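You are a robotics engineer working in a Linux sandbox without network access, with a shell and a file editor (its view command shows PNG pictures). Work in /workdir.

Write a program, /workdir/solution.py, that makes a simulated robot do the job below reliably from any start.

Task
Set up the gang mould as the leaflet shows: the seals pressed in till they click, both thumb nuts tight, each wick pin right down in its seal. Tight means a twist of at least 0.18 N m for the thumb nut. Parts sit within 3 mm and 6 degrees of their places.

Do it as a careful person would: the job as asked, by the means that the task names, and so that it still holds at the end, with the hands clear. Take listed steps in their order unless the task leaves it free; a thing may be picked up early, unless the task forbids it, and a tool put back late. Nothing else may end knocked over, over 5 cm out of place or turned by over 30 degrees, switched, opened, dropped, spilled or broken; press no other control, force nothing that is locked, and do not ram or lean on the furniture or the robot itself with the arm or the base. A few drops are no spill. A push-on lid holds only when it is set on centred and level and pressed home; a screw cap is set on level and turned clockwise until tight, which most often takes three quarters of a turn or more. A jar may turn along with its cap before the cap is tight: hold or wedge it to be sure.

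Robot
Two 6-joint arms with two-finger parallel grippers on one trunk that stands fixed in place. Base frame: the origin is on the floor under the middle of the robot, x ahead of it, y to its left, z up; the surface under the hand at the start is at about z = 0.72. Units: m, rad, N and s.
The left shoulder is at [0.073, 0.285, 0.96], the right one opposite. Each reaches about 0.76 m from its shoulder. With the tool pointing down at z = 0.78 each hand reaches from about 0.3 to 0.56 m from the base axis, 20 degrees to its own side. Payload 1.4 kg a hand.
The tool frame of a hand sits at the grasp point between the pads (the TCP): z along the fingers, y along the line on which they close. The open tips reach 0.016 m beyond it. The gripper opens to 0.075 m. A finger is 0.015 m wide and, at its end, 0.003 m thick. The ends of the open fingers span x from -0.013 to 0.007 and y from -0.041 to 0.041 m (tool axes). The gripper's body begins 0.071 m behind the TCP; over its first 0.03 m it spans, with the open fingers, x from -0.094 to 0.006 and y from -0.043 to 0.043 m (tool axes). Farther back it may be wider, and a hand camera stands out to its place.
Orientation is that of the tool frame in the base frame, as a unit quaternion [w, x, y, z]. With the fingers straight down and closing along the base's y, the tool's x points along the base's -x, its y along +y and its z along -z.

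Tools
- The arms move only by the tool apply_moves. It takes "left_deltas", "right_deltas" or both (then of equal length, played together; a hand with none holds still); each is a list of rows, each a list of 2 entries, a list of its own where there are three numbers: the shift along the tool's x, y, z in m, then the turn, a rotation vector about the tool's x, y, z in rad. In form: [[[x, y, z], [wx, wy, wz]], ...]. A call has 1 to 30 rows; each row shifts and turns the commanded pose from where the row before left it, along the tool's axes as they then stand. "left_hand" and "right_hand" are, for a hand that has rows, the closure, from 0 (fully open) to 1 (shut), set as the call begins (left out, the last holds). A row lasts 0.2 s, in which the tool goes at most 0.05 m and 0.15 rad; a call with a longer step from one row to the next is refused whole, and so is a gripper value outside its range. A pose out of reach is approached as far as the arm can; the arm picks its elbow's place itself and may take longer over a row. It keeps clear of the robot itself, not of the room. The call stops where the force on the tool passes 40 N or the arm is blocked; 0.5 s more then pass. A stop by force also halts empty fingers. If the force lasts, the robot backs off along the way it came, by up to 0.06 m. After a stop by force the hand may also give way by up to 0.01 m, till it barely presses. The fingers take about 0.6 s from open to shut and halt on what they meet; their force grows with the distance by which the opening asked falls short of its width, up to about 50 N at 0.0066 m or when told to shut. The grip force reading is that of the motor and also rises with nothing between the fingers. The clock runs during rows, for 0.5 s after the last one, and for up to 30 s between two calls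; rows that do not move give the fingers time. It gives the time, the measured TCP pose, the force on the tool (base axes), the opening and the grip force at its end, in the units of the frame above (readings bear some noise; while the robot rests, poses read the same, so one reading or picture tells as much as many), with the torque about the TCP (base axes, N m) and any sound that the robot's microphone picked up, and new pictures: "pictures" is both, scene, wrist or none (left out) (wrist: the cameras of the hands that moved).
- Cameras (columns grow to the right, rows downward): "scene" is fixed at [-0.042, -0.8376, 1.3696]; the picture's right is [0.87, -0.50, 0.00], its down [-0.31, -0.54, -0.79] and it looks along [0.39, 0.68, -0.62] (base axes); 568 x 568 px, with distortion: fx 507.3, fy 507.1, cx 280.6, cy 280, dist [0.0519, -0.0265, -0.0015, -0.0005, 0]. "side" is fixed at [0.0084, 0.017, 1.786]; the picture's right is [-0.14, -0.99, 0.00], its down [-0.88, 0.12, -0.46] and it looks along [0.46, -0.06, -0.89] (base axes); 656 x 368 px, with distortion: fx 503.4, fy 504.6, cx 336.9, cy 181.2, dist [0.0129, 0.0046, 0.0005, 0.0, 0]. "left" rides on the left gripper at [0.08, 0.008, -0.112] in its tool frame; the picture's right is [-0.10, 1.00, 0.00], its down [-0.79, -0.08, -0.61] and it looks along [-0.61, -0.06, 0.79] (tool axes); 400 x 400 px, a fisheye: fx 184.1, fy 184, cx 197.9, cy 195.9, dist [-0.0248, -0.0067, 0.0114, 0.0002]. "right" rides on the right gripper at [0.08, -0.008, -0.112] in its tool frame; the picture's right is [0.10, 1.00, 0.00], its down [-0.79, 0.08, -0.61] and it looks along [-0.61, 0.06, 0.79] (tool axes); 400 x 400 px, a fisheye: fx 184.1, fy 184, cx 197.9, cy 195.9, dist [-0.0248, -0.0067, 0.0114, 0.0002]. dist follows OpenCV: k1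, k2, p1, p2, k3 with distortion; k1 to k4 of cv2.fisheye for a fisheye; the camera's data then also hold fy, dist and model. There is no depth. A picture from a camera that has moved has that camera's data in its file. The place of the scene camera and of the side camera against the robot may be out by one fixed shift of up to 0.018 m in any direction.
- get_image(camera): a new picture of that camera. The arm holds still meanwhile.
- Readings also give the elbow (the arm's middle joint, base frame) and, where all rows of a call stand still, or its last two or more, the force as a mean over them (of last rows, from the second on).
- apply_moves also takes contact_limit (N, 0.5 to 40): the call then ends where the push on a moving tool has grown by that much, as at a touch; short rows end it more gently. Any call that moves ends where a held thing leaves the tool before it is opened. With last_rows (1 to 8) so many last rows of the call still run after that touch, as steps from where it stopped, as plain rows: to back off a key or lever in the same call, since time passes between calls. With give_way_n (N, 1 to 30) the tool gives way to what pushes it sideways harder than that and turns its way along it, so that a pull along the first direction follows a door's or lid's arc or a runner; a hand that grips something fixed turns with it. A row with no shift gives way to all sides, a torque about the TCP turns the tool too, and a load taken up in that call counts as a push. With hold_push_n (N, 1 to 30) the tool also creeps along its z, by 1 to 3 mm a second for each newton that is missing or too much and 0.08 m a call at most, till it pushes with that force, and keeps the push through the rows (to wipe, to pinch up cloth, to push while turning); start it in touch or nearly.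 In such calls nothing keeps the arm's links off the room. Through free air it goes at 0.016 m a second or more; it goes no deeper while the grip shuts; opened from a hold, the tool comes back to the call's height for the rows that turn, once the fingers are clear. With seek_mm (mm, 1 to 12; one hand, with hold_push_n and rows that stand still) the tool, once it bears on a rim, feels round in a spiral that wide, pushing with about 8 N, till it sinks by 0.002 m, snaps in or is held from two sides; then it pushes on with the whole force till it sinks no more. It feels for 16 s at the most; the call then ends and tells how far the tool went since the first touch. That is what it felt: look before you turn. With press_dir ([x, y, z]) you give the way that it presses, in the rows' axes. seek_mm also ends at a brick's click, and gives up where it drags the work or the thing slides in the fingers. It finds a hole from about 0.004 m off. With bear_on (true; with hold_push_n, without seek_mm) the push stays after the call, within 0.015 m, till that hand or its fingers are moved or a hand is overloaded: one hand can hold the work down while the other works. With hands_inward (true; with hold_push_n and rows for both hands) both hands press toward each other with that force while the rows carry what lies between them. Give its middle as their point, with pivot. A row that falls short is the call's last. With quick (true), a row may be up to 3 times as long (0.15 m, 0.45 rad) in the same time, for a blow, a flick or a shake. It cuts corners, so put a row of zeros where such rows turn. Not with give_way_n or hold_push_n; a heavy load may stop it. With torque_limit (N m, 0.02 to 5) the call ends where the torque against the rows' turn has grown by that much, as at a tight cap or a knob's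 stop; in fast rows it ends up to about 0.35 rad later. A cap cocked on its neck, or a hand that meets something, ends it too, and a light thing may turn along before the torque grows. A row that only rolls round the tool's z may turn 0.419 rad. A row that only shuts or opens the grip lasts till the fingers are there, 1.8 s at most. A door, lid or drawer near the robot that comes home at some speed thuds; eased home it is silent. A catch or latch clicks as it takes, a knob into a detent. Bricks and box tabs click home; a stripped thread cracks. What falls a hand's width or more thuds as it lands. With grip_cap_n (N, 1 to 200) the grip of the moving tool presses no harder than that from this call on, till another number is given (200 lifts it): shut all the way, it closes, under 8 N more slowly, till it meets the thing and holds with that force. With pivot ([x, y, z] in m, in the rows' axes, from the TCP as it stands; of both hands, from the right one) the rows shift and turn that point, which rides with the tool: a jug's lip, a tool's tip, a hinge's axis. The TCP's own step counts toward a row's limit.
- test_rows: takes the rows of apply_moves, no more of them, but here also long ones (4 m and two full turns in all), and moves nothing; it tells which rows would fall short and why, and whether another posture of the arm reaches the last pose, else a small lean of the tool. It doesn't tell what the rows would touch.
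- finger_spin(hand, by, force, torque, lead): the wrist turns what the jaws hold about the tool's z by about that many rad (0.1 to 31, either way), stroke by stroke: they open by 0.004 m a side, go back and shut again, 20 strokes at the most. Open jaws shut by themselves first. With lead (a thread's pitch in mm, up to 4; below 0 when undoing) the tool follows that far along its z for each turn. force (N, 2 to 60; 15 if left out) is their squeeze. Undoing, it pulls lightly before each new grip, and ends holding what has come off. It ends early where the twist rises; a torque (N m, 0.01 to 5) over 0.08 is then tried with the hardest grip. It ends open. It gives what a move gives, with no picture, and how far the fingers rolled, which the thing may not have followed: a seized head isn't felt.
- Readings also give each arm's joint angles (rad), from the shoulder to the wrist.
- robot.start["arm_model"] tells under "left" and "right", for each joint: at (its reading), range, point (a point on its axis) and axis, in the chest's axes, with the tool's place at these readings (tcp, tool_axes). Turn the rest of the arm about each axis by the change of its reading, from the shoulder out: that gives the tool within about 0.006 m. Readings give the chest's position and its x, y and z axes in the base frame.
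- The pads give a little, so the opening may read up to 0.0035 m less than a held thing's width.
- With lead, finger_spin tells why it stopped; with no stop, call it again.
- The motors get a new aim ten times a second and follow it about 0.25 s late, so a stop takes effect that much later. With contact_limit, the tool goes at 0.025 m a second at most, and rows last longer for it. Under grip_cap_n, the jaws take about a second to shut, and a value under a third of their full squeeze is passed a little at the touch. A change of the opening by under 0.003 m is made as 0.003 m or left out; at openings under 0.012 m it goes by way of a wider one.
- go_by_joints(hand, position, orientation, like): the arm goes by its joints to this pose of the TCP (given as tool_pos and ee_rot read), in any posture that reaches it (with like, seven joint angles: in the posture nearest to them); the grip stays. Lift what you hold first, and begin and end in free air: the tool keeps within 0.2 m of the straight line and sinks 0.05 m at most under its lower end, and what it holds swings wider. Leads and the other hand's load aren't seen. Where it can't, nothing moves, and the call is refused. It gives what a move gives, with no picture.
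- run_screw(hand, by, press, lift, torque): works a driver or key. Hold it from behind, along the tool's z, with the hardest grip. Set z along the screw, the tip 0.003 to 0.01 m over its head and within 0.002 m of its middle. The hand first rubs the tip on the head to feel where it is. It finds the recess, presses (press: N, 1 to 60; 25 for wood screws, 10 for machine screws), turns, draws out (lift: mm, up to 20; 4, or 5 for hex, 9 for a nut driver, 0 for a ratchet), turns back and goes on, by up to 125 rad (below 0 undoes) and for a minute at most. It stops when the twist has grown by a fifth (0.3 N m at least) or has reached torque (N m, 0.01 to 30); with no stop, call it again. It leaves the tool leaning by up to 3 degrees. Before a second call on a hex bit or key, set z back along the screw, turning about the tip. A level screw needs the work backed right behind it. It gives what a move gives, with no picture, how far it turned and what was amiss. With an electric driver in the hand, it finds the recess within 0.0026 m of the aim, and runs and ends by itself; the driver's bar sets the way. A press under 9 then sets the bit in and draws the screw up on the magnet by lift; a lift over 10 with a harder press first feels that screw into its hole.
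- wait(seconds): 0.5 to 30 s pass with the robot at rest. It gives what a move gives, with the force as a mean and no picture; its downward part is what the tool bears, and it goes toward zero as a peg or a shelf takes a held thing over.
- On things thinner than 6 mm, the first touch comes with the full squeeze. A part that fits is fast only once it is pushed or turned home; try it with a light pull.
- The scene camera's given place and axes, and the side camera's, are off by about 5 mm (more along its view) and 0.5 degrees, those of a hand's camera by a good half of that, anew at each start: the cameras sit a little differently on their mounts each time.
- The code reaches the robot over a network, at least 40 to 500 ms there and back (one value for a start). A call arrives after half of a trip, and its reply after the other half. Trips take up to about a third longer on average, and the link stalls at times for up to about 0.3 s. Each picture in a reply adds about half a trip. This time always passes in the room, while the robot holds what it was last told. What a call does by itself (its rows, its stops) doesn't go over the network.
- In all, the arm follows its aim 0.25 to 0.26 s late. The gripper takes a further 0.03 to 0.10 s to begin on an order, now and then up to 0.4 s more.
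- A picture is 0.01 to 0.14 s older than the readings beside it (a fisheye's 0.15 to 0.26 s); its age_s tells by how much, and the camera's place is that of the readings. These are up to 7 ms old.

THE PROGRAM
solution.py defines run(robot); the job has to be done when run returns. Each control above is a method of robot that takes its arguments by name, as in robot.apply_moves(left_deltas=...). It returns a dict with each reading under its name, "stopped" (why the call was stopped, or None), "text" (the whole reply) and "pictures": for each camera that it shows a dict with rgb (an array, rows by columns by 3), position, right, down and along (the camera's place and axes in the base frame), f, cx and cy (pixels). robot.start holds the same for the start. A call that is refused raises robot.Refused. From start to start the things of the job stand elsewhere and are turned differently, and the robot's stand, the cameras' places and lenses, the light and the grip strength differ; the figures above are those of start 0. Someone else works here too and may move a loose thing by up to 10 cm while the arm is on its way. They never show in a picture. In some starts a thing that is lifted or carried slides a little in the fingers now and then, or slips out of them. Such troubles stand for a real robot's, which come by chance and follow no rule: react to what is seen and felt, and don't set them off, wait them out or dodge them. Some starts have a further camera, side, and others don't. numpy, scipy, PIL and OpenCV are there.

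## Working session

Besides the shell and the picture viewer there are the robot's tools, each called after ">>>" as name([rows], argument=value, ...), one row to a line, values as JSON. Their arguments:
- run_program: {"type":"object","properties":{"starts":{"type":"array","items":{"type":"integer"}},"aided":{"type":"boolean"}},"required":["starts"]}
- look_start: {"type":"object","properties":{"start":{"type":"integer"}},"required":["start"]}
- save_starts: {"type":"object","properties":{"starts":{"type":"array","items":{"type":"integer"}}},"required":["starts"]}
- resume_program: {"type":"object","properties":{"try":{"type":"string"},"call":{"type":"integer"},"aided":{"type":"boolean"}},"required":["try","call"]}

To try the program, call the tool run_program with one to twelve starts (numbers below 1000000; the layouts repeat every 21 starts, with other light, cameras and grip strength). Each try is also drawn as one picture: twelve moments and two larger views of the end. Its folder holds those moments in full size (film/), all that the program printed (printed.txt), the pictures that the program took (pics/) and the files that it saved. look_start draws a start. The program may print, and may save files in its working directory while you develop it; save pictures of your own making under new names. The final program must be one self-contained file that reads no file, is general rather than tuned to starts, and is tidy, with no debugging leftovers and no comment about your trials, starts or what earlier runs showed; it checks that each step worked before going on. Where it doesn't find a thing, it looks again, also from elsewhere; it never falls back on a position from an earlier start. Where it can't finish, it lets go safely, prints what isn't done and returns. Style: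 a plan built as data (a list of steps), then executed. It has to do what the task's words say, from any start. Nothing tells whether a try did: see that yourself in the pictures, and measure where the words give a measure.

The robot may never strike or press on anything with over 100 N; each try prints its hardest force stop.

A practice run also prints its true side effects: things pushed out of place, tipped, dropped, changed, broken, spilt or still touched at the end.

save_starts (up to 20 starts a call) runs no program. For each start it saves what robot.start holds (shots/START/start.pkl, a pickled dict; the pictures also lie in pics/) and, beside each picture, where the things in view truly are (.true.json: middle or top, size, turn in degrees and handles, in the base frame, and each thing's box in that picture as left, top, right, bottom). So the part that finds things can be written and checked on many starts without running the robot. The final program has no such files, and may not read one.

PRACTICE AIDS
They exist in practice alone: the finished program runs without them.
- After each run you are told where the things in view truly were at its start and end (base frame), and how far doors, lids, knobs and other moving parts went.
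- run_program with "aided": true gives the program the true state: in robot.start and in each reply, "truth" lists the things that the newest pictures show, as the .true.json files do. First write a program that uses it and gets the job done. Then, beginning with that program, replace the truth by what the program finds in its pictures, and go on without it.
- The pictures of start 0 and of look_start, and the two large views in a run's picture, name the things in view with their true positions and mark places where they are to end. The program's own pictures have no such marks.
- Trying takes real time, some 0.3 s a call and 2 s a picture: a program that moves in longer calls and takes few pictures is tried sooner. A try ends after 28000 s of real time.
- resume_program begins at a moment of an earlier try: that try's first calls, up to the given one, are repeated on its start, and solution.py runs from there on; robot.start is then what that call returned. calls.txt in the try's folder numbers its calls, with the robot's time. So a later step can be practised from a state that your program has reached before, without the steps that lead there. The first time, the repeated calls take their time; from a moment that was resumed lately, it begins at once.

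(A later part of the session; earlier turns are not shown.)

```bash
cd /workdir && sed -n 130,284p runs/032_start163/notes.txt | grep -v "^   over" | cut -c1-150
```

```text
   at [-0.4, 1.7, -1.3] [4.0, 1.3] [-0.9, 1.3, 2.1] 29.4 need -1.6
   at [0.0, 1.3, -1.6] [0.9, -2.4] [-1.5, 1.7, 4.5] 29.4 need -1.6
   at [1.0, 0.4, -0.9] [-2.4, 0.0] [1.5, -1.6, 2.6] 29.4 need -1.6
   look 159 (133, 0.9, [-0.3, -0.3, 0.3])
   hold 45 0.78 [-0.0, 0.1, -0.1, 0.6, 4.7, -0.5] 29.4 tip [-0.1, 0.2, 14.6]
   at [-1.0, 2.4, -0.8] [2.3, -1.7] [-0.5, 1.5, 2.4] 29.4 need -1.6
   at [0.1, -0.5, -0.6] [-2.8, 0.7] [-1.0, 1.3, 2.3] 29.4 need -1.6
   at [3.2, 0.7, -0.1] [-1.3, -0.1] [3.5, -6.0, 1.2] 29.4 need -1.6
   look 172 (133, 0.93, [0.0, -0.3, 0.1])
   hold 45 0.8 [-0.1, -0.1, 0.3, 0.8, -4.3, -0.7] 29.4 tip [-0.0, 0.2, 14.5]
   at [-1.8, 2.7, -0.8] [3.0, -1.6] [0.3, -1.1, 2.4] 29.4 need -1.6
   at [1.0, -2.5, -0.3] [2.6, -1.2] [2.6, -2.6, 1.2] 29.4 need -1.6
   at [0.8, 2.0, -0.8] [1.4, -0.2] [-0.6, 0.6, 2.7] 29.4 need -1.6
   look 185 (144, 0.85, [0.4, 0.9, -0.1])
   hold 45 0.82 [-0.1, -0.1, 0.2, 0.1, 1.9, -0.1] 29.4 tip [-0.3, 0.2, 14.7]
   at [-1.5, 0.3, -0.7] [0.4, -1.5] [-0.3, -0.4, 2.6] 29.4 need -1.6
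   at [2.3, -0.8, -0.8] [3.4, 0.5] [-1.7, 1.9, 2.9] 29.4 need -1.6
   at [-1.2, 3.6, -1.3] [7.0, -2.4] [-1.7, 2.2, 2.4] 29.4 need -1.6
   look 198 (133, 0.9, [0.0, 0.2, -0.1])
   hold 45 0.8 [-0.0, 0.0, 0.1, -0.0, -0.9, 0.0] 29.4 tip [-0.5, 0.3, 14.8]
   at [-0.1, -0.2, -0.9] [6.5, 2.2] [2.9, -2.6, 2.7] 29.4 need -1.6
TROUBLE 203 press seal 4 in till it clicks the seal does not go into its place
   look 209 (140, 0.86, [0.7, 0.6, -0.9])
   hold 45 0.78 [-0.0, -0.1, 0.1, -0.8, 8.9, 0.7] 29.4 tip [-0.6, 0.3, 14.8]
   at [0.1, -0.0, -1.3] [3.4, 4.4] [1.8, -3.6, 3.5] 29.4 need -1.6
   at [0.1, 0.2, -1.5] [2.4, 9.4] [0.4, -1.5, 3.8] 29.4 need -1.6
   at [0.5, -0.6, -1.7] [-2.6, 1.9] [-2.4, 3.5, 3.0] 29.4 need -1.6
   press 18 0.2 71.3 219.1 [-0.51, 0.01, 1.0]
   at [0.2, 1.0, -2.1] [14.1, 24.4] [0.6, -0.6, 14.2] 29.4 need 0
   press 22 0.4 72.2 206.0 [-0.51, 0.01, 1.0]
   at [0.9, 1.4, -2.6] [11.8, 26.5] [-1.4, 0.7, 17.6] 29.4 need 0
   press 26 0.6 68.5 174.1 [-0.51, 0.01, 1.0]
   at [2.0, 1.8, -2.8] [9.1, 26.7] [-4.3, 1.5, 20.5] 29.4 need 0
   press 30 0.6 78.9 201.2 [-0.51, 0.01, 1.0]
   at [2.0, 2.1, -3.6] [9.7, 24.2] [-5.4, -1.9, 25.4] 29.4 need 0
   press 33 0.8 67.6 146.4 [-0.51, 0.01, 1.0]
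   at [3.9, 2.9, -3.9] [1.5, 19.3] [-9.7, 3.4, 27.5] 29.4 need 0
   look 227 (127, 0.94, [0.4, 0.1, 0.2])
   hold 45 0.84 [-1.0, 0.1, 0.9, -0.1, 94.3, 0.0] 29.4 tip [-0.8, 0.3, 14.9]
   at [1.0, 1.8, -1.5] [7.5, 2.7] [-1.1, 2.5, 1.1] 29.4 need -1.6
   at [0.5, 2.1, -1.6] [-0.5, 1.0] [-0.6, -0.2, 2.9] 29.4 need -1.6
   at [3.3, 0.8, -1.6] [-1.4, 6.4] [0.2, 0.1, 3.3] 29.4 need -1.6
   press 18 0.4 61.2 183.9 [-0.58, -0.01, 1.0]
   at [2.7, 0.1, -1.0] [9.6, 20.8] [-2.4, 1.2, 16.9] 29.4 need 0
   press 22 0.6 59.7 163.9 [-0.58, -0.01, 1.0]
   at [5.0, 2.1, -1.8] [5.3, 27.7] [-5.0, -1.5, 18.9] 29.4 need 0
   press 26 0.6 70.4 194.0 [-0.58, -0.01, 1.0]
   at [4.7, 2.7, -2.9] [10.8, 23.5] [-9.6, 3.6, 23.4] 29.4 need 0
   press 30 0.8 62.4 154.0 [-0.58, -0.01, 1.0]
   at [6.2, 3.8, -3.2] [5.3, 24.0] [-9.8, -0.3, 23.9] 29.4 need 0
   press 33 0.8 68.5 169.7 [-0.58, -0.01, 1.0]
   at [7.0, 4.1, -3.6] [5.7, 22.2] [-11.2, 1.3, 26.6] 29.4 need 0
   look 246 (125, 0.91, [0.3, 0.1, -0.1])
   hold 39 0.92 [0.6, 0.0, -4.1, -1.5, 126.5, 1.8] 29.4 tip [-2.1, 0.3, 14.8]
   at [1.4, 3.3, 0.6] [-2.6, 1.9] [2.5, -4.3, 0.7] 29.4 need -1.6
   at [0.9, 1.2, 0.3] [2.7, -6.1] [0.4, -3.0, 2.6] 29.4 need -1.6
   at [4.9, 3.9, -1.2] [-4.4, 2.5] [1.6, -3.3, 0.1] 29.4 need -1.6
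   look 258 (132, 0.76, [0.0, -0.5, -0.4])
   hold 39 0.85 [-0.3, 0.0, 0.6, 1.1, 15.5, -1.6] 29.4 tip [1.6, 0.2, 12.9]
   at [-0.4, 2.8, 0.2] [0.9, -5.1] [1.3, -2.1, 1.6] 29.4 need -1.6
   at [1.9, -1.2, 0.0] [-4.5, -1.8] [-1.9, 3.9, 4.9] 29.4 need -1.6
   at [2.1, 3.3, -0.3] [1.4, 1.4] [0.7, -0.5, 1.9] 29.4 need -1.6
   look 270 (135, 0.71, [0.1, 0.3, 0.1])
   hold 39 0.85 [-0.1, 0.0, 0.2, 0.5, 3.7, -0.7] 29.4 tip [1.0, 0.2, 13.0]
   at [-1.2, 1.0, 0.0] [0.7, -3.8] [-0.4, 1.5, 3.1] 29.4 need -1.6
   at [4.5, 0.9, 0.3] [-3.7, 1.6] [0.0, -2.9, 3.8] 29.4 need -1.6
   at [0.1, 3.9, 0.0] [-0.9, -4.1] [0.4, -0.7, 0.8] 29.4 need -1.6
   look 283 (135, 0.73, [0.1, -0.4, 0.2])
   hold 39 0.77 [0.0, 0.0, 0.0, 0.8, -4.9, -1.1] 29.4 tip [0.7, 0.1, 13.0]
   at [1.1, -2.4, 0.7] [-5.0, 2.6] [0.7, -3.3, 3.1] 29.4 need -1.6
TROUBLE 288 press seal 4 in till it clicks the seal does not go into its place
   look 292 (300, 0.65, [0.7, 0.0, 1.9])
   hold 39 0.9 [0.3, -0.1, -0.2, -1.5, 8.2, 2.1] 29.4 tip [0.7, 0.1, 13.0]
   press 1.6 0.0 10.6 38.4 [-0.73, 0.31, 1.0]
   let go 20.0 [11.1, 12.3, 13.6, 14.8, 15.5, 15.5]
   look 300 (126, 0.99, [0.6, 0.5, 1.6])
   look 302 (112, 0.95, [-0.4, 0.1, 0.7])
   look 304 (297, 0.86, [0.6, -1.0, -0.2])
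inspect 304 seal [403.9, 217.6] [398.0, 222.0] [[1.13, 0.48], [0.89, 179.53], [0.58, 90.16], [0.52, 90.56]] 1.13
move seal left [1.86, 0.0, -130.0, -52.04] [400.1, 220.0, 719.9] True
   look 306 (124, 0.97, [-0.3, -1.4, -0.3])
   locate seal 67 0.75 [-1.6, -1.3, -2.5]
   look 308 (104, 0.94, [-0.4, 0.4, 0.3])
   locate seal 64 0.78 [-0.1, -0.0, 0.6]
   settle 3 [0.4, 0.0, 0.3]
   gripped 29.4 6.4
   press 10 0.0 31.3 96.5 [-0.32, -0.08, 1.0]
   look 318 (124, 0.94, [-0.2, -1.0, -1.2])
   hold 39 0.87 [0.0, 0.1, 0.4, -0.3, 1.1, 0.0] 28.3 tip [-1.0, 0.0, 15.1]
   look 321 (236, 0.97, [0.1, 0.7, 0.1])
   hold 40 0.75 [0.1, -0.1, -0.4, 1.2, 5.6, 0.0] 30.2 tip [-0.9, -0.1, 15.5]
   at [1.3, 1.4, -3.1] [0.1, 3.4] [6.4, -4.6, 1.2] 30.2 need -1.6
   press 18 0.0 50.6 74.0 [-0.12, 0.01, 1.0]
   at [0.0, 0.8, -2.9] [1.9, 6.9] [-3.1, 0.6, 16.5] 30.2 need 0
   press 22 0.0 61.8 90.5 [-0.12, 0.01, 1.0]
   at [-0.1, 0.6, -3.7] [3.9, 10.5] [-1.3, -1.4, 18.6] 30.2 need 0
   press 26 0.0 73.1 106.9 [-0.12, 0.01, 1.0]
   at [-1.2, -0.8, -4.6] [7.6, 13.0] [-1.3, 1.1, 23.8] 30.2 need 0
   press 30 0.0 84.3 123.4 [-0.12, 0.01, 1.0]
   at [-0.5, -0.1, -5.0] [8.5, 14.8] [-2.3, 0.2, 26.6] 30.2 need 0
   press 33 0.4 87.1 85.2 [-0.12, 0.01, 1.0]
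   ! 330 heard: snap
   at [-0.2, -0.4, -7.4] [8.5, 14.8] [-1.4, -1.1, 28.1] 30.2 need 0
   let go 20.0 [6.1, 6.1, 6.1, 6.1, 6.2, 6.2]
   look 334 (250, 0.98, [-0.6, -1.5, -0.4])
  seen seal 66 [0.76, 0.96] [0.3, -0.6, -0.8, -5.4, 5.5, 0.0]
== ck 334 t 631.5 press_seal
```

```bash
cd /workdir && awk '/^move seal/{n++} n>=4 && !/^   over/' runs/032_start167/notes.txt | awk '/^move tube/{exit} {print}' | cut -c1-150
```

```text
move seal right [1.77, 40.0, 60.0, 60.02] [323.4, 277.5, 720.0] True
   look 115 None
   locate seal 61 0.9 [-0.0, 2.2, 2.4]
   look 117 None
   locate seal 61 0.92 [-0.2, -1.9, 0.7]
   settle 0 [-0.9, 0.7, 0.1]
   gripped 29.7 5.3
   press 10 0.2 84.9 209.4 [-0.41, -0.85, 1.0]
   look 124 None
   hold 44 0.95 [1.0, -0.0, -1.2, 0.2, -1.2, -0.1] 28.4 tip [-0.2, 0.0, 12.9]
   look 127 (148, 0.82, [-0.3, 2.0, 3.0])
   hold 44 0.91 [0.3, -0.0, -0.7, 0.3, 15.1, -0.3] 30.0 tip [1.3, 0.1, 12.6]
   at [-1.0, 0.9, 1.3] [2.0, -4.7] [-1.7, 0.0, 2.2] 30.0 need -1.6
   at [-0.5, 0.5, 1.1] [3.8, -0.6] [0.6, -0.4, 3.4] 30.0 need -1.6
   at [-1.2, -1.7, -1.2] [5.8, -2.7] [-2.5, -0.6, 3.9] 30.0 need -1.6
   look 139 (139, 0.86, [0.5, 0.8, 0.1])
   hold 44 0.8 [0.2, -0.1, -0.1, 0.6, 15.0, -0.6] 30.0 tip [2.0, 0.1, 12.3]
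   at [-0.9, -0.7, -0.9] [7.1, -0.0] [-1.2, 0.3, 2.3] 30.0 need -1.6
   at [-0.9, -1.3, -1.1] [2.4, -2.2] [-1.1, -0.3, 2.3] 30.0 need -1.6
   at [-0.8, -1.1, -1.0] [7.8, 1.1] [-0.5, 0.4, 1.6] 30.0 need -1.6
   look 153 (136, 0.85, [0.1, 0.5, -0.3])
   hold 44 0.86 [0.2, 0.1, -0.1, 1.1, 10.9, -0.9] 30.0 tip [2.2, 0.2, 12.4]
   at [-1.3, 2.2, 0.8] [4.8, -3.2] [-0.8, 0.4, 3.5] 30.0 need -1.6
   at [-0.9, -1.0, -1.2] [2.0, -3.8] [-0.3, -1.2, 2.5] 30.0 need -1.6
   at [1.6, 1.0, 1.4] [2.4, -4.2] [-0.5, -0.3, 2.4] 30.0 need -1.6
   look 164 (136, 0.83, [-0.3, 0.4, -0.2])
   hold 44 0.73 [0.2, 0.0, -0.2, 1.1, 6.5, -0.9] 30.0 tip [2.5, 0.1, 12.4]
   at [-2.7, 1.4, -1.2] [2.4, 0.2] [3.1, 0.0, 1.0] 30.0 need -1.6
   at [1.0, -1.7, 1.1] [4.4, -5.4] [-2.3, -1.5, 2.8] 30.0 need -1.6
   at [0.2, 2.5, 1.1] [2.5, 0.2] [0.1, -0.4, 2.0] 30.0 need -1.6
   look 176 (142, 0.83, [-0.1, 1.0, 0.2])
   hold 44 0.82 [0.0, -0.2, -0.2, 1.2, 15.6, -1.2] 30.0 tip [2.7, 0.1, 12.4]
   at [-1.8, -0.9, -1.0] [2.4, -1.7] [-2.2, -0.3, 2.7] 30.0 need -1.6
   at [2.9, -0.3, 1.4] [-1.6, -1.4] [-2.1, 0.2, 2.7] 30.0 need -1.6
   at [-2.1, 1.2, -0.9] [4.9, -0.7] [0.1, 0.7, 3.2] 30.0 need -1.6
   look 187 (136, 0.85, [-0.2, 0.3, -0.2])
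   hold 44 0.82 [0.2, -0.0, -0.2, 1.3, 11.3, -1.2] 30.0 tip [2.9, 0.2, 12.2]
   at [-1.7, -0.9, -1.3] [2.4, -6.9] [-0.4, 0.0, 2.6] 30.0 need -1.6
TROUBLE 190 press seal 4 in till it clicks the seal does not go into its place
   look 196 (141, 0.67, [2.5, 0.7, -0.9])
   hold 44 0.86 [-0.2, -0.0, 0.4, -0.2, 19.5, 0.2] 30.0 tip [3.1, 0.3, 12.3]
   at [-0.4, -0.2, -2.2] [4.7, -2.1] [0.5, 0.0, 2.8] 30.0 need -1.6
   press 18 0.6 67.0 180.5 [-0.72, -0.36, 1.0]
   at [-1.7, 0.2, -1.1] [18.6, -6.2] [-7.7, -4.7, 14.7] 30.0 need 0
   press 22 0.8 52.2 116.8 [-0.72, -0.36, 1.0]
   at [-0.5, -0.2, -1.3] [14.6, -9.0] [-11.1, -4.2, 18.6] 30.0 need 0
   press 26 0.8 61.6 138.1 [-0.72, -0.36, 1.0]
   ! 202 heard: snap
   at [-1.2, -0.2, -2.6] [16.4, -8.6] [-13.4, -5.7, 21.6] 30.0 need 0
   let go 20.0 [5.4, 5.4, 5.5, 5.5, 5.5, 5.5]
   look 206 (173, 0.81, [1.4, 1.5, -1.3])
  seen seal 62 [0.65, 0.99] [2.3, 2.5, 0.3, -2.6, 11.2, 0.0]
== ck 206 t 385.3 press_seal
```

```bash
cd /workdir && cat > tmp/clicks.py <<'E'
import glob,re,sys,ast
for d in sorted(glob.glob('runs/02[5-9]_start*')+glob.glob('runs/03[2-9]_start*')):
    try: L=open(d+'/notes.txt').read().split('\n')
    except: continue
    out=[];cur=None;snap=False
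    for l in L:
        if l.startswith('move seal'): m=l.split(); cur='%s%d'%(m[2][0],float(m[4].strip(',')))
        elif l.startswith('move'): cur=None
        if not cur: continue
        if l.startswith('   press'): f=float(l.split()[1])
        if 'heard: snap' in l: snap=True
        if l.startswith('   at') and l.endswith('need 0'):
            fz=ast.literal_eval(re.findall(r'\[[^\]]*\]',l)[2])[2]
            if snap: out.append('%s:%d(%.0f)'%(cur,f,fz)); snap=False
            elif f>=33: out.append('%s:NO(%.0f)'%(cur,fz))
    if out: print(d[5:],' '.join(out))
E
python tmp/clicks.py
```

```text
028_start127 l0:22(20) l10:22(22) l0:22(20) l0:22(19)
028_start128 l35:22(19) r20:22(19) l20:26(23) l0:26(24)
028_start130 r35:22(21) l30:22(21) l25:22(20) l0:22(20)
028_start131 l0:NO(31) l0:22(19) l10:22(19) l0:22(21) l5:22(21)
028_start132 l30:22(20) l15:22(21) l10:22(22) l5:26(23)
028_start133 r0:22(20) r20:26(22) l30:22(20) l35:22(20)
028_start136 r15:22(20) r40:22(15) l35:NO(30) l35:NO(32) l35:22(19) l35:22(19)
028_start140 l35:22(22) l25:22(21) l20:22(22) l0:22(21)
028_start142 l0:26(24) l10:26(24) l0:26(25) l35:22(19)
028_start143 l35:22(21) l30:22(20) l20:26(22) l0:26(24)
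028_start144 r0:22(20) r20:26(23) l20:22(20) l0:22(21)
028_start145 r10:26(24) r10:26(23) l25:22(20) r30:26(24)
029_start147 r5:30(25) r15:26(23) l20:22(19) l0:26(25)
029_start148 l0:22(20) l10:26(23) l0:22(20) l0:22(19)
029_start149 l35:18(17) l25:22(20) l20:22(21) l0:22(18)
029_start150 l30:26(24) l15:22(20) l10:22(22) l5:22(20)
029_start151 r35:22(20) l30:22(21) l25:22(21) l0:22(20)
029_start152 l0:22(20) l10:26(25) l0:22(21) l10:NO(30) l10:26(23)
029_start153 l30:22(20) l15:22(19) l10:22(20) l5:22(20)
029_start154 r0:26(22) r20:26(24) l30:26(24) l35:22(19)
029_start155 l0:22(20) l10:26(23) l5:22(20) l5:22(18)
029_start157 r15:22(20) r40:26(23) l35:22(19) l35:18(16)
029_start158 r15:26(23) l25:22(20) l15:22(20) l0:22(22)
029_start159 r0:22(18) r25:26(20) l25:18(16) l0:22(19)
032_start156 r5:22(20) l20:22(20) l15:22(20) l0:22(19)
032_start160 l35:22(19) l25:22(20) l20:22(20) l0:22(20)
032_start161 l35:26(26) l25:22(21) l20:22(21) l0:22(22)
032_start162 r15:22(19) l30:22(18) l25:22(20) l15:22(19)
032_start163 l0:26(23) l10:26(24) l0:22(20) l35:NO(28) l35:NO(28) l35:NO(27) l0:33(28)
032_start164 l35:30(27) l30:26(23) l20:22(20) l0:26(24)
032_start165 r5:22(21) r20:33(28) l20:22(19) l0:22(21)
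032_start166 r10:26(23) r10:26(22) l25:22(19) r30:26(23)
032_start167 r5:22(18) r20:30(25) l30:22(19) r40:26(22)
032_start173 l0:NO(30) l0:NO(32) l0:NO(30) l0:NO(31) l0:NO(31) l0:22(20) l10:22(21) l0:18(16) l10:33(28)
032_start175 r0:26(24) r20:26(22) l30:22(20) l30:22(21)
032_start178 r15:22(20) r40:26(21) l35:22(20) l35:22(19)
```

```bash
cd /workdir && awk '/^move seal/{n++} n>=1 && !/^   over/' runs/032_start173/notes.txt | awk '/^== ck/{exit} {print}' | cut -c1-150; awk '/^move seal/{n++} n>=4' runs/032_start173/notes.txt | awk '/^== ck/{exit} {print}' | cut -c1-150
```

```text
move seal left [0.59, 0.0, -60.0, 61.89] [260.3, 220.8, 720.0] True
   ! 43 left hand out of reach, approached as far as the arm can: row 3 (row 3: the arm would meet the robot's body; short by 0.003 m and 0.0 rad)
TROUBLE 43 press seal 1 in till it clicks the left arm stopped: left hand out of reach, approached as far as the arm can
move seal left [0.59, 0.0, -60.0, 61.89] [260.3, 220.8, 720.0] True
   look 49 None
   locate seal 66 0.68 [1.2, -2.9, -2.1]
   look 51 None
   locate seal 64 0.73 [0.7, -0.2, -0.7]
   settle 4 [-1.1, -0.8, 0.7]
   gripped 29.6 3.6
   press 10 0.0 10.2 31.1 [-0.06, -0.12, 1.0]
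   look 62 None
   hold 42 0.83 [-0.3, -0.2, 1.0, -0.3, -5.0, -0.0] 28.3 tip [0.8, 0.0, 14.7]
   look 65 (258, 0.91, [-0.6, 2.7, -2.3])
   hold 43 0.65 [0.1, -0.0, -0.5, 0.3, 0.9, -0.0] 27.7 tip [0.5, 0.2, 15.6]
   at [0.3, 0.4, -2.5] [-3.7, 7.3] [7.9, -7.6, 0.1] 29.6 need -1.6
   press 18 0.0 86.6 211.2 [-0.14, 0.31, 1.0]
   at [-1.5, 1.9, -4.3] [-6.9, -2.2] [3.2, -2.8, 16.4] 29.6 need 0
   press 22 0.6 81.2 120.7 [-0.14, 0.31, 1.0]
   at [-0.4, 0.2, -4.5] [-10.8, 7.2] [2.3, 1.9, 21.0] 29.4 need 0
   press 26 1.0 81.5 52.7 [-0.14, 0.31, 1.0]
   at [0.2, -1.5, -4.6] [-14.5, 9.3] [0.7, 4.0, 23.5] 29.4 need 0
   press 30 1.0 94.0 60.8 [-0.14, 0.31, 1.0]
   at [-0.1, -1.4, -5.6] [-11.8, 8.8] [-8.0, 12.3, 27.5] 29.4 need 0
   press 33 1.0 103.3 66.8 [-0.14, 0.31, 1.0]
   at [-0.1, -1.8, -5.9] [-12.9, 10.4] [-2.4, 8.4, 30.2] 29.4 need 0
   look 76 (255, 0.94, [-0.1, -0.2, 0.1])
   hold 42 0.55 [0.1, -0.1, 0.4, -0.2, 12.7, -0.0] 29.4 tip [0.7, 0.2, 15.1]
   at [-0.2, -0.4, -4.5] [-10.6, 3.2] [4.0, -2.7, 2.1] 29.4 need -1.6
   press 18 0.0 86.6 210.4 [-0.15, 0.3, 1.0]
   at [-1.8, 2.0, -4.8] [-10.7, -4.0] [4.6, -1.5, 17.4] 29.4 need 0
   press 22 0.6 80.9 118.8 [-0.15, 0.3, 1.0]
   at [-0.8, -0.2, -5.2] [-13.9, 0.8] [-5.1, 9.0, 19.6] 29.4 need 0
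   press 26 0.8 87.7 89.3 [-0.15, 0.3, 1.0]
   at [-0.2, -0.7, -5.5] [-18.8, 4.7] [0.5, 4.0, 24.7] 29.4 need 0
   press 30 1.0 93.6 57.5 [-0.15, 0.3, 1.0]
   at [0.3, -1.6, -5.6] [-18.3, 7.4] [-2.2, 7.1, 28.0] 29.4 need 0
   press 33 1.0 102.8 63.2 [-0.15, 0.3, 1.0]
   at [-0.2, -1.9, -6.2] [-21.0, 8.0] [-3.8, 10.3, 31.7] 29.4 need 0
   look 87 (258, 0.94, [-0.2, -0.0, 0.2])
   hold 42 0.55 [0.3, 0.0, -0.6, 0.0, 9.1, 0.0] 29.4 tip [0.8, 0.3, 15.5]
   at [0.1, 0.0, -3.3] [-5.8, 3.5] [-3.7, 3.2, 0.9] 29.4 need -1.6
   press 18 0.0 85.9 207.0 [-0.14, 0.3, 1.0]
   at [-2.2, 1.7, -3.5] [-8.1, -7.6] [-0.5, 2.5, 16.1] 29.4 need 0
   press 22 0.6 81.0 117.5 [-0.14, 0.3, 1.0]
   at [-0.6, -0.6, -3.8] [-15.1, 6.7] [2.5, 0.5, 19.9] 29.4 need 0
   press 26 1.0 81.8 49.9 [-0.14, 0.3, 1.0]
   at [-0.4, -1.8, -4.2] [-13.4, 7.7] [-5.6, 11.1, 25.2] 29.4 need 0
   press 30 1.0 94.3 57.5 [-0.14, 0.3, 1.0]
   at [-0.5, -1.9, -4.9] [-13.4, 7.8] [-5.5, 9.5, 26.8] 29.4 need 0
   press 33 1.0 103.6 63.3 [-0.14, 0.3, 1.0]
   at [-0.5, -2.2, -5.6] [-13.4, 7.8] [-7.1, 11.3, 30.5] 29.4 need 0
   look 98 (255, 0.91, [-0.1, -0.2, -0.0])
   hold 42 0.64 [-0.2, 0.0, -0.1, -0.0, 13.8, 0.0] 29.4 tip [1.1, 0.2, 14.9]
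   at [0.2, -0.2, -4.2] [-7.4, 6.6] [-2.9, 3.0, 0.2] 29.4 need -1.6
   press 18 0.0 85.8 206.4 [-0.15, 0.29, 1.0]
   at [-1.9, 0.8, -3.4] [-9.2, -1.7] [5.7, -3.3, 15.6] 29.4 need 0
   press 22 0.6 80.9 116.2 [-0.15, 0.29, 1.0]
   at [-1.1, -0.5, -3.8] [-13.6, 4.9] [-3.3, 6.7, 20.7] 29.4 need 0
   press 26 0.8 88.0 87.0 [-0.15, 0.29, 1.0]
   at [-0.6, -1.3, -4.1] [-14.0, 9.3] [2.1, 2.6, 22.8] 29.4 need 0
   press 30 1.0 94.1 55.3 [-0.15, 0.29, 1.0]
   at [-0.5, -2.3, -4.9] [-16.2, 12.6] [-4.0, 9.3, 28.4] 29.4 need 0
   press 33 1.0 103.4 60.8 [-0.15, 0.29, 1.0]
   at [-0.5, -2.2, -5.6] [-14.0, 9.2] [-4.5, 9.3, 30.9] 29.4 need 0
   look 109 (254, 0.92, [0.1, 0.3, -0.0])
   hold 43 0.58 [-0.1, 0.0, 0.5, -0.2, 10.6, 0.0] 29.4 tip [0.9, 0.2, 14.8]
   at [-0.7, -1.0, -3.6] [-12.0, 2.7] [1.8, -0.6, 1.9] 29.4 need -1.6
   press 18 0.0 85.5 204.9 [-0.15, 0.28, 1.0]
   at [-1.4, 1.5, -3.9] [-15.5, -6.7] [4.3, -4.2, 17.1] 29.4 need 0
   press 22 0.4 88.0 159.2 [-0.15, 0.28, 1.0]
   at [-1.3, -0.4, -4.2] [-16.6, -5.1] [4.6, 0.0, 19.0] 29.4 need 0
   press 26 0.8 87.9 84.6 [-0.15, 0.28, 1.0]
   at [-0.9, -1.1, -5.0] [-18.8, -1.8] [-2.7, 6.9, 24.1] 29.4 need 0
   press 30 1.0 94.2 51.7 [-0.15, 0.28, 1.0]
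   at [-0.6, -1.6, -5.2] [-22.6, 0.4] [-5.7, 11.5, 27.6] 29.4 need 0
   press 33 1.0 103.5 56.9 [-0.15, 0.28, 1.0]
   at [-0.4, -1.6, -5.5] [-22.6, 0.4] [-2.4, 7.5, 31.1] 29.4 need 0
   look 120 (261, 0.92, [-0.7, -0.4, 0.2])
   hold 43 0.77 [0.4, 0.4, -2.1, -1.3, 115.4, 0.2] 29.4 tip [0.8, 0.2, 15.3]
   at [-1.9, 0.6, -3.4] [0.2, -7.4] [-9.0, 9.3, 1.8] 29.4 need -1.6
   press 18 0.0 80.2 176.6 [-0.15, 0.22, 1.0]
   at [-2.6, 2.8, -2.0] [-6.1, -8.9] [-2.6, 3.9, 15.6] 29.4 need 0
   press 22 0.4 85.4 135.7 [-0.15, 0.22, 1.0]
   ! 125 heard: snap
   at [-2.4, 0.1, -3.5] [-8.5, -5.6] [-3.0, 4.4, 20.5] 29.4 need 0
   let go 20.0 [7.1, 7.1, 7.1, 7.2, 7.2, 7.2]
   look 129 (253, 0.97, [0.4, 0.7, -1.2])
  seen seal 63 [0.83, 0.9] [1.3, 1.5, -1.8, -3.3, 9.5, -0.0]
move seal left [0.2, 0.0, 70.0, -48.11] [265.5, 386.0, 719.8] True
   look 158 None
   locate seal 64 0.77 [-1.7, 4.3, -2.0]
   look 160 None
   locate seal 63 0.75 [-0.5, -0.6, 0.6]
   settle 4 [-0.7, -0.2, 0.1]
   gripped 30.0 3.6
   press 10 0.0 10.7 29.5 [-0.08, 0.11, 1.0]
   look 171 None
   hold 42 0.9 [3.7, -0.1, -0.0, -0.7, 0.7, 0.1] 29.0 tip [-4.5, 0.0, 14.8]
   look 174 (260, 0.93, [-0.0, 1.4, 0.7])
   hold 40 0.7 [0.3, 0.1, -0.1, 0.2, 4.3, -0.0] 30.0 tip [-0.8, 0.1, 14.7]
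   over [0.1, -0.7, 1.7] [3.0, -3.0, 0.9]
   at [0.1, -2.6, -3.5] [-14.5, 6.4] [7.6, -4.9, 1.2] 30.2 need -1.6
   press 18 0.0 55.6 63.3 [-0.1, 0.03, 1.0]
   ! 178 heard: snap
   at [-1.1, -3.0, -3.6] [-21.2, 11.3] [4.6, -2.2, 16.0] 30.2 need 0
   let go 20.0 [7.3, 7.4, 7.4, 7.4, 7.4, 7.4]
   look 182 (264, 0.93, [0.7, 1.1, -0.4])
  seen seal 65 [0.74, 0.96] [0.4, -0.2, 0.4, 2.8, 1.3, -0.0]
```

```bash
cd /workdir && awk '/^move pin/{n++} n>=1 && !/^   over/' runs/032_start161/notes.txt | awk '/^== ck/{exit} {print}' | cut -c1-170; grep "== ck" runs/032_start161/notes.txt | tail -7
```

```text
move pin right [2.34, 45.0, -10.0, 39.96] [603.8, -342.6, 724.0] True
   look 550 None
   locate pin 78 0.9 [-1.4, -3.0, -1.5]
   look 552 None
   locate pin 78 0.96 [2.5, 0.6, -1.9]
   settle 4 [-1.0, 0.1, -1.3]
   gripped 11.8 57.6
   look 560 None
   hold 82 0.98 [-0.1, 0.1, -0.2, -1.6, 0.0, 1.6] 11.8 tip [-1.0, 0.0, 130.2]
   look 562 (161, 0.86, [1.0, -0.2, -0.2])
   hold 82 0.84 [0.0, -0.0, -0.0, 1.1, -0.0, -1.1] 11.8 tip [-1.0, -0.1, 130.0]
   rod -4.5 [0.27, 0.01, 0.05]
   look 565 (167, 0.89, [-1.2, 0.6, -0.0])
   hold 82 0.8 [-0.1, 0.2, -0.1, -0.3, -0.0, 0.3] 11.8 tip [-0.9, -0.1, 130.0]
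   locate cap 55 0.93 [0.4, -0.1, 0.1]
   at [1.4, 2.0, -3.5] [-13.0, -12.2] [2.2, 2.2, 3.3] 11.8 need -8.0
   at [-6.1, -0.9, -12.8] [11.6, 1.9] [0.8, 0.5, 0.4] 11.8 need -8.0
   at [2.2, 1.2, -9.6] [-5.9, -3.4] [2.4, 3.2, 1.2] 11.8 need -8.0
   at [6.1, 5.7, 13.8] [-18.7, -14.9] [-6.2, -5.2, -0.1] 11.8 need 0
   press 8 0.2 70.6 195.0 [-0.83, -0.74, 1.0]
   at [4.0, 8.2, 7.5] [-24.8, -25.7] [2.6, 2.6, 9.5] 11.8 need 1.0
   press 12 0.6 73.3 167.2 [-0.83, -0.74, 1.0]
   at [7.3, 9.9, 6.5] [-32.1, -31.4] [-1.8, -1.0, 9.3] 11.8 need 1.0
   press 16 0.8 77.4 139.4 [-0.83, -0.74, 1.0]
   at [13.6, 18.6, -7.0] [-46.6, -44.9] [-4.2, -4.2, 7.5] 11.8 need 1.0
   at [13.6, 18.6, -7.0] [-46.6, -44.9] [-4.2, -4.2, 7.5] 11.8 need 4.0
TROUBLE 578 push wick pin 1 down into its seal the pin does not go down into its seal
   look 583 (483, 0.69, [1.4, 2.1, -0.2])
   hold 81 0.69 [-0.9, 0.5, -0.9, -3.0, 0.0, 3.0] 11.8 tip [-0.9, -0.3, 129.8]
   rod 8.5 [0.38, 0.34, 0.04]
   rod 13.5 [0.22, 0.28, 0.2]
   rod -5.0 [0.31, 0.01, 0.03]
   look 585 (366, 0.69, [0.1, 0.5, 0.4])
   hold 80 0.72 [-0.3, -0.6, -0.2, 5.3, -0.0, -8.7] 11.8 tip [-0.5, -0.8, 128.6]
   rod 1.5 [0.27, 0.03, 0.09]
   look 588 None
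   hold 80 0.69 [-0.7, 0.3, -0.4, 0.3, -0.0, -0.6] 11.8 tip [-0.5, -0.2, 128.0]
   locate cap 49 0.18 [-3.8, 0.2, -0.3]
TROUBLE 588 push wick pin 1 down into its seal the cap is not where it was
   look 593 (409, 0.73, [0.3, 1.5, 0.9])
   hold 80 0.91 [0.0, -0.5, -0.0, -1.4, 0.0, 2.4] 11.8 tip [-0.5, -0.5, 127.3]
   rod -2.0 [0.27, 0.02, 0.05]
   look 596 None
   hold 80 0.98 [0.0, 0.1, -0.1, 0.1, 0.0, -0.2] 11.8 tip [-0.5, -0.0, 127.4]
   at [9.3, -1.3, 3.2] [-36.1, 5.3] [-1.7, -0.9, 4.9] 11.8 need -8.0
   at [8.7, -0.9, 2.9] [-28.9, 4.4] [-0.3, 0.2, 3.4] 11.8 need -8.0
   at [9.0, -1.1, 3.0] [-36.2, 3.3] [-2.6, 0.8, 4.3] 11.8 need -8.0
   at [8.1, -0.0, 2.7] [-29.3, -1.1] [-0.2, 1.0, 4.0] 11.8 need -8.0
   at [1.1, 0.0, -11.1] [-0.9, -2.8] [-3.9, 0.5, 1.8] 11.8 need -8.0
   at [-1.1, 1.3, 1.1] [5.2, -3.0] [-0.8, 0.7, 2.4] 11.8 need 0
   let go 20.0 [19.8, 21.2, 22.7, 23.9, 25.3, 26.6]
   look 611 (283, 0.9, [1.8, 1.3, -1.1])
  seen cap 56 [0.14, 0.75] [-0.3, 0.2, -0.8, 7.7, -1.1, 0.0]
   look 613 (293, 0.68, [0.3, -1.7, -1.7])
  seen cap 57 [0.11, 0.79] [0.2, 0.1, -0.3, 1.8, -0.9, -0.0]
   look 615 (327, 0.79, [0.8, 1.5, 0.7])
  seen cap 56 [0.3, 0.89] [0.1, -0.5, 0.6, 4.0, -5.5, -0.0]
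TROUBLE 615 push wick pin 1 down into its seal the cap is not at its place
   look 621 (518, 0.74, [2.0, -2.0, -3.3])
   look 623 (84, 0.88, [0.4, -2.6, -0.7])
   look 625 (326, 0.87, [0.8, 0.5, -1.4])
   look 627 (475, 0.83, [2.7, 1.2, -2.2])
   look 629 (582, 0.81, [0.7, 1.9, -1.4])
   look 631 (475, 0.76, [0.4, 0.9, -2.7])
   look 633 (465, 0.75, [-0.0, 0.4, -0.5])
   look 635 (495, 0.75, [0.1, 1.1, -1.7])
   look 638 (535, 0.76, [3.6, 0.4, -3.6])
   look 640 (109, 0.84, [0.9, 1.4, 0.0])
   look 642 (253, 0.79, [1.2, 0.4, -0.4])
   look 644 (416, 0.75, [2.0, -0.6, -2.0])
   look 646 (457, 0.78, [-0.7, -0.9, -1.1])
   look 648 (320, 0.75, [0.1, 0.8, -3.1])
   look 650 (456, 0.81, [-0.9, 0.7, -0.8])
   look 652 (464, 0.76, [-0.6, -0.8, -1.5])
  lying cap [506.0, 102.0, 824.0] [0.99, 1.23, 89.7]
  lying cap [532.0, -62.0, 824.0] [0.9, 1.19, 89.91]
TROUBLE 652 push wick pin 1 down into its seal no cap is in sight
   look 659 (272, 0.81, [1.1, -1.1, -1.9])
   look 661 (417, 0.79, [1.9, -1.7, -0.8])
   look 663 (391, 0.75, [2.9, -1.2, -2.2])
   look 665 (423, 0.83, [2.1, 1.6, -2.1])
   look 667 (551, 0.77, [0.4, 1.0, -1.4])
   look 669 (456, 0.7, [0.1, 0.0, -1.3])
   look 671 (511, 0.79, [0.3, 0.0, -0.6])
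   look 673 (538, 0.76, [-0.0, 0.7, -1.8])
   look 676 (240, 0.72, [1.9, -0.2, -0.6])
   look 678 (467, 0.8, [2.2, 1.6, -1.4])
   look 680 (409, 0.76, [2.2, 0.4, -1.2])
   look 682 (273, 0.89, [1.3, -0.8, -1.6])
   look 684 (419, 0.87, [-1.0, -0.9, -0.9])
   look 686 (289, 0.7, [-0.4, 0.1, -2.0])
   look 688 (436, 0.84, [-1.3, 1.3, -0.3])
   look 690 (478, 0.75, [-0.9, 0.8, -1.3])
  lying cap [508.0, 100.0, 824.0] [0.94, 1.08, 90.35]
  lying cap [532.0, -62.0, 824.0] [0.62, 0.71, 90.42]
TROUBLE 690 push wick pin 1 down into its seal no cap is in sight
   look 697 (433, 0.8, [1.9, -1.0, -3.1])
   look 699 (218, 0.78, [0.4, -2.0, 0.0])
   look 701 (222, 0.86, [1.7, 1.0, -0.1])
   look 703 (413, 0.81, [1.8, 1.1, -1.9])
   look 705 (546, 0.82, [0.2, 1.0, -1.4])
   look 707 (403, 0.82, [0.1, 0.4, -1.9])
   look 709 (452, 0.76, [0.2, -0.0, -0.1])
   look 711 (475, 0.81, [-0.4, 1.1, -0.9])
   look 714 (444, 0.71, [2.1, -0.2, -2.0])
   look 716 (268, 0.85, [1.5, 1.5, -1.7])
   look 718 (121, 0.88, [0.8, 0.2, -1.2])
   look 720 (281, 0.8, [0.6, -1.1, -1.2])
   look 722 (486, 0.77, [-0.5, -1.1, -0.9])
   look 724 (205, 0.83, [-0.7, 0.3, 0.3])
   look 726 (398, 0.81, [-1.2, 0.5, -0.4])
   look 728 (475, 0.73, [-0.9, 0.1, -1.3])
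  lying cap [508.0, 102.0, 824.0] [0.94, 1.08, 89.56]
  lying cap [532.0, -62.0, 824.0] [0.86, 1.05, 90.09]
  lying cap [534.0, 52.0, 824.0] [0.62, 0.84, 179.98]
   look 731 (391, 0.82, [0.8, 2.0, -0.7])
   look 733 (295, 0.86, [-0.3, -2.0, -1.2])
   look 735 (394, 0.85, [0.9, 1.4, 0.5])
inspect 735 cap [506.7, 100.1] [506.0, 100.0] [[0.79, 90.3], [0.63, 90.49], [0.46, 179.49], [0.23, 0.31]] 0.79
move cap left [5.56, 105.0, 10.0, 0.0] [499.5, 108.8, 847.0] ([302.5, 60.0, 743.0], [90.3, 90.0])
   look 737 (227, 0.87, [0.5, -0.1, -0.2])
   locate cap 54 0.56 [2.0, -3.6, -0.0]
   look 739 (229, 0.84, [-0.1, 0.0, -0.3])
   locate cap 54 0.5 [-0.3, 3.2, 0.1]
   settle 4 [0.6, 0.7, -0.9]
   gripped 46.5 17.8
   press 1.6 0.0 3.7 8.7 [-0.08, 0.15, 1.0]
   let go 20.0 [24.8, 24.8, 24.8, 24.8, 24.8, 24.8]
   look 755 (148, 0.95, [0.1, 0.4, -0.7])
   look 757 (154, 0.88, [1.3, 2.2, -0.8])
   look 759 (240, 0.83, [-0.2, -0.1, -1.0])
inspect 759 cap [311.6, 60.1] [316.0, 62.0] [[1.5, 0.53], [1.18, 179.36], [0.47, 90.45], [0.39, 90.41]] 1.5
move cap left [1.41, 20.0, -60.0, -60.04] [316.9, 62.1, 719.9] True
   look 761 (298, 0.85, [1.3, 1.6, -0.8])
   locate cap 56 0.96 [0.3, -1.0, 0.0]
   look 763 (177, 0.75, [0.3, -0.3, -0.6])
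   locate cap 56 0.86 [0.5, -0.7, -0.9]
   settle 2 [1.1, 0.5, -0.1]
   gripped 44.6 16.6
   look 769 (250, 0.76, [-1.2, -2.2, -0.3])
   hold 40 0.88 [1.3, 0.2, -1.4, 0.3, 8.0, -0.1] 44.6 tip [0.8, 0.0, 8.3]
   look 772 (158, 0.92, [-0.4, 0.4, -0.4])
   hold 39 0.69 [0.5, -0.1, -0.8, 0.1, 1.1, -0.1] 44.5 tip [2.4, -0.2, 7.5]
   at [-0.4, 1.8, -7.3] [14.0, -9.4] [-0.6, 0.6, -0.1] 44.5 need -4.0
   at [-0.2, 0.7, -0.0] [8.2, -2.5] [-2.6, 0.3, 0.1] 44.5 need 3.0
   let go 20.0 [9.6, 9.4, 9.2, 8.0, 6.5, 5.1]
   look 781 (177, 0.93, [0.4, -1.3, -1.2])
  seen cap 56 [0.89, 0.85] [1.6, -0.2, -1.3, -4.6, 14.2, -0.0]
move pin right [2.77, 50.0, -10.0, 19.96] [604.9, -345.1, 720.6] True
   look 784 None
   locate pin 78 0.97 [-1.4, 4.0, -1.2]
   look 786 None
   locate pin 78 0.96 [-2.0, 0.2, 0.8]
   settle 0 [-0.2, 0.6, -1.1]
   gripped 11.8 58.2
   look 790 None
   hold 82 0.99 [-0.2, -0.1, -0.2, 6.3, -0.0, -7.5] 11.8 tip [-0.3, 0.0, 129.4]
   look 792 (114, 0.87, [1.9, -1.2, 0.1])
   hold 82 0.77 [-0.0, -0.1, -0.0, -0.5, -0.0, 0.6] 11.8 tip [-0.2, 0.1, 129.1]
   rod 0.0 [0.36, 0.03, 0.1]
   look 795 (186, 0.82, [-1.1, 1.0, -0.6])
   hold 82 0.89 [0.1, 0.1, -0.1, -2.2, 0.0, 2.5] 11.8 tip [-0.2, 0.2, 129.1]
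   locate cap 54 0.93 [0.7, 0.5, -0.3]
   at [0.3, -0.6, -13.3] [1.9, 2.6] [0.9, 1.4, 0.3] 11.8 need -8.0
   at [1.4, 1.4, 10.9] [-3.9, -5.7] [2.3, 3.2, 2.3] 11.8 need 0
   press 8 0.2 70.1 194.9 [-0.92, -0.66, 1.0]
   at [-7.7, -0.2, -4.6] [14.3, 2.9] [0.8, 1.8, 6.1] 11.8 need 1.0
   press 12 0.6 73.5 168.8 [-0.92, -0.66, 1.0]
   at [-4.7, 0.5, -5.6] [9.1, -5.8] [-1.3, -1.6, 10.3] 11.8 need 1.0
   let go 20.0 [7.9, 7.9, 7.6, 6.7, 5.8, 5.2]
   look 805 (510, 0.84, [2.0, -1.1, 0.1])
  seen pin 26 [0.88, 0.94] [0.7, 0.5, -0.8, 2.4, -0.1, -0.0]
== ck 474 t 969.8 set_cap
== ck 495 t 1008.1 set_cap
== ck 548 t 1108.1 set_cap
== ck 805 t 1618.1 push_pin
== ck 831 t 1663.3 push_pin
== ck 857 t 1708.1 push_pin
== ck 883 t 1752.1 push_pin
```

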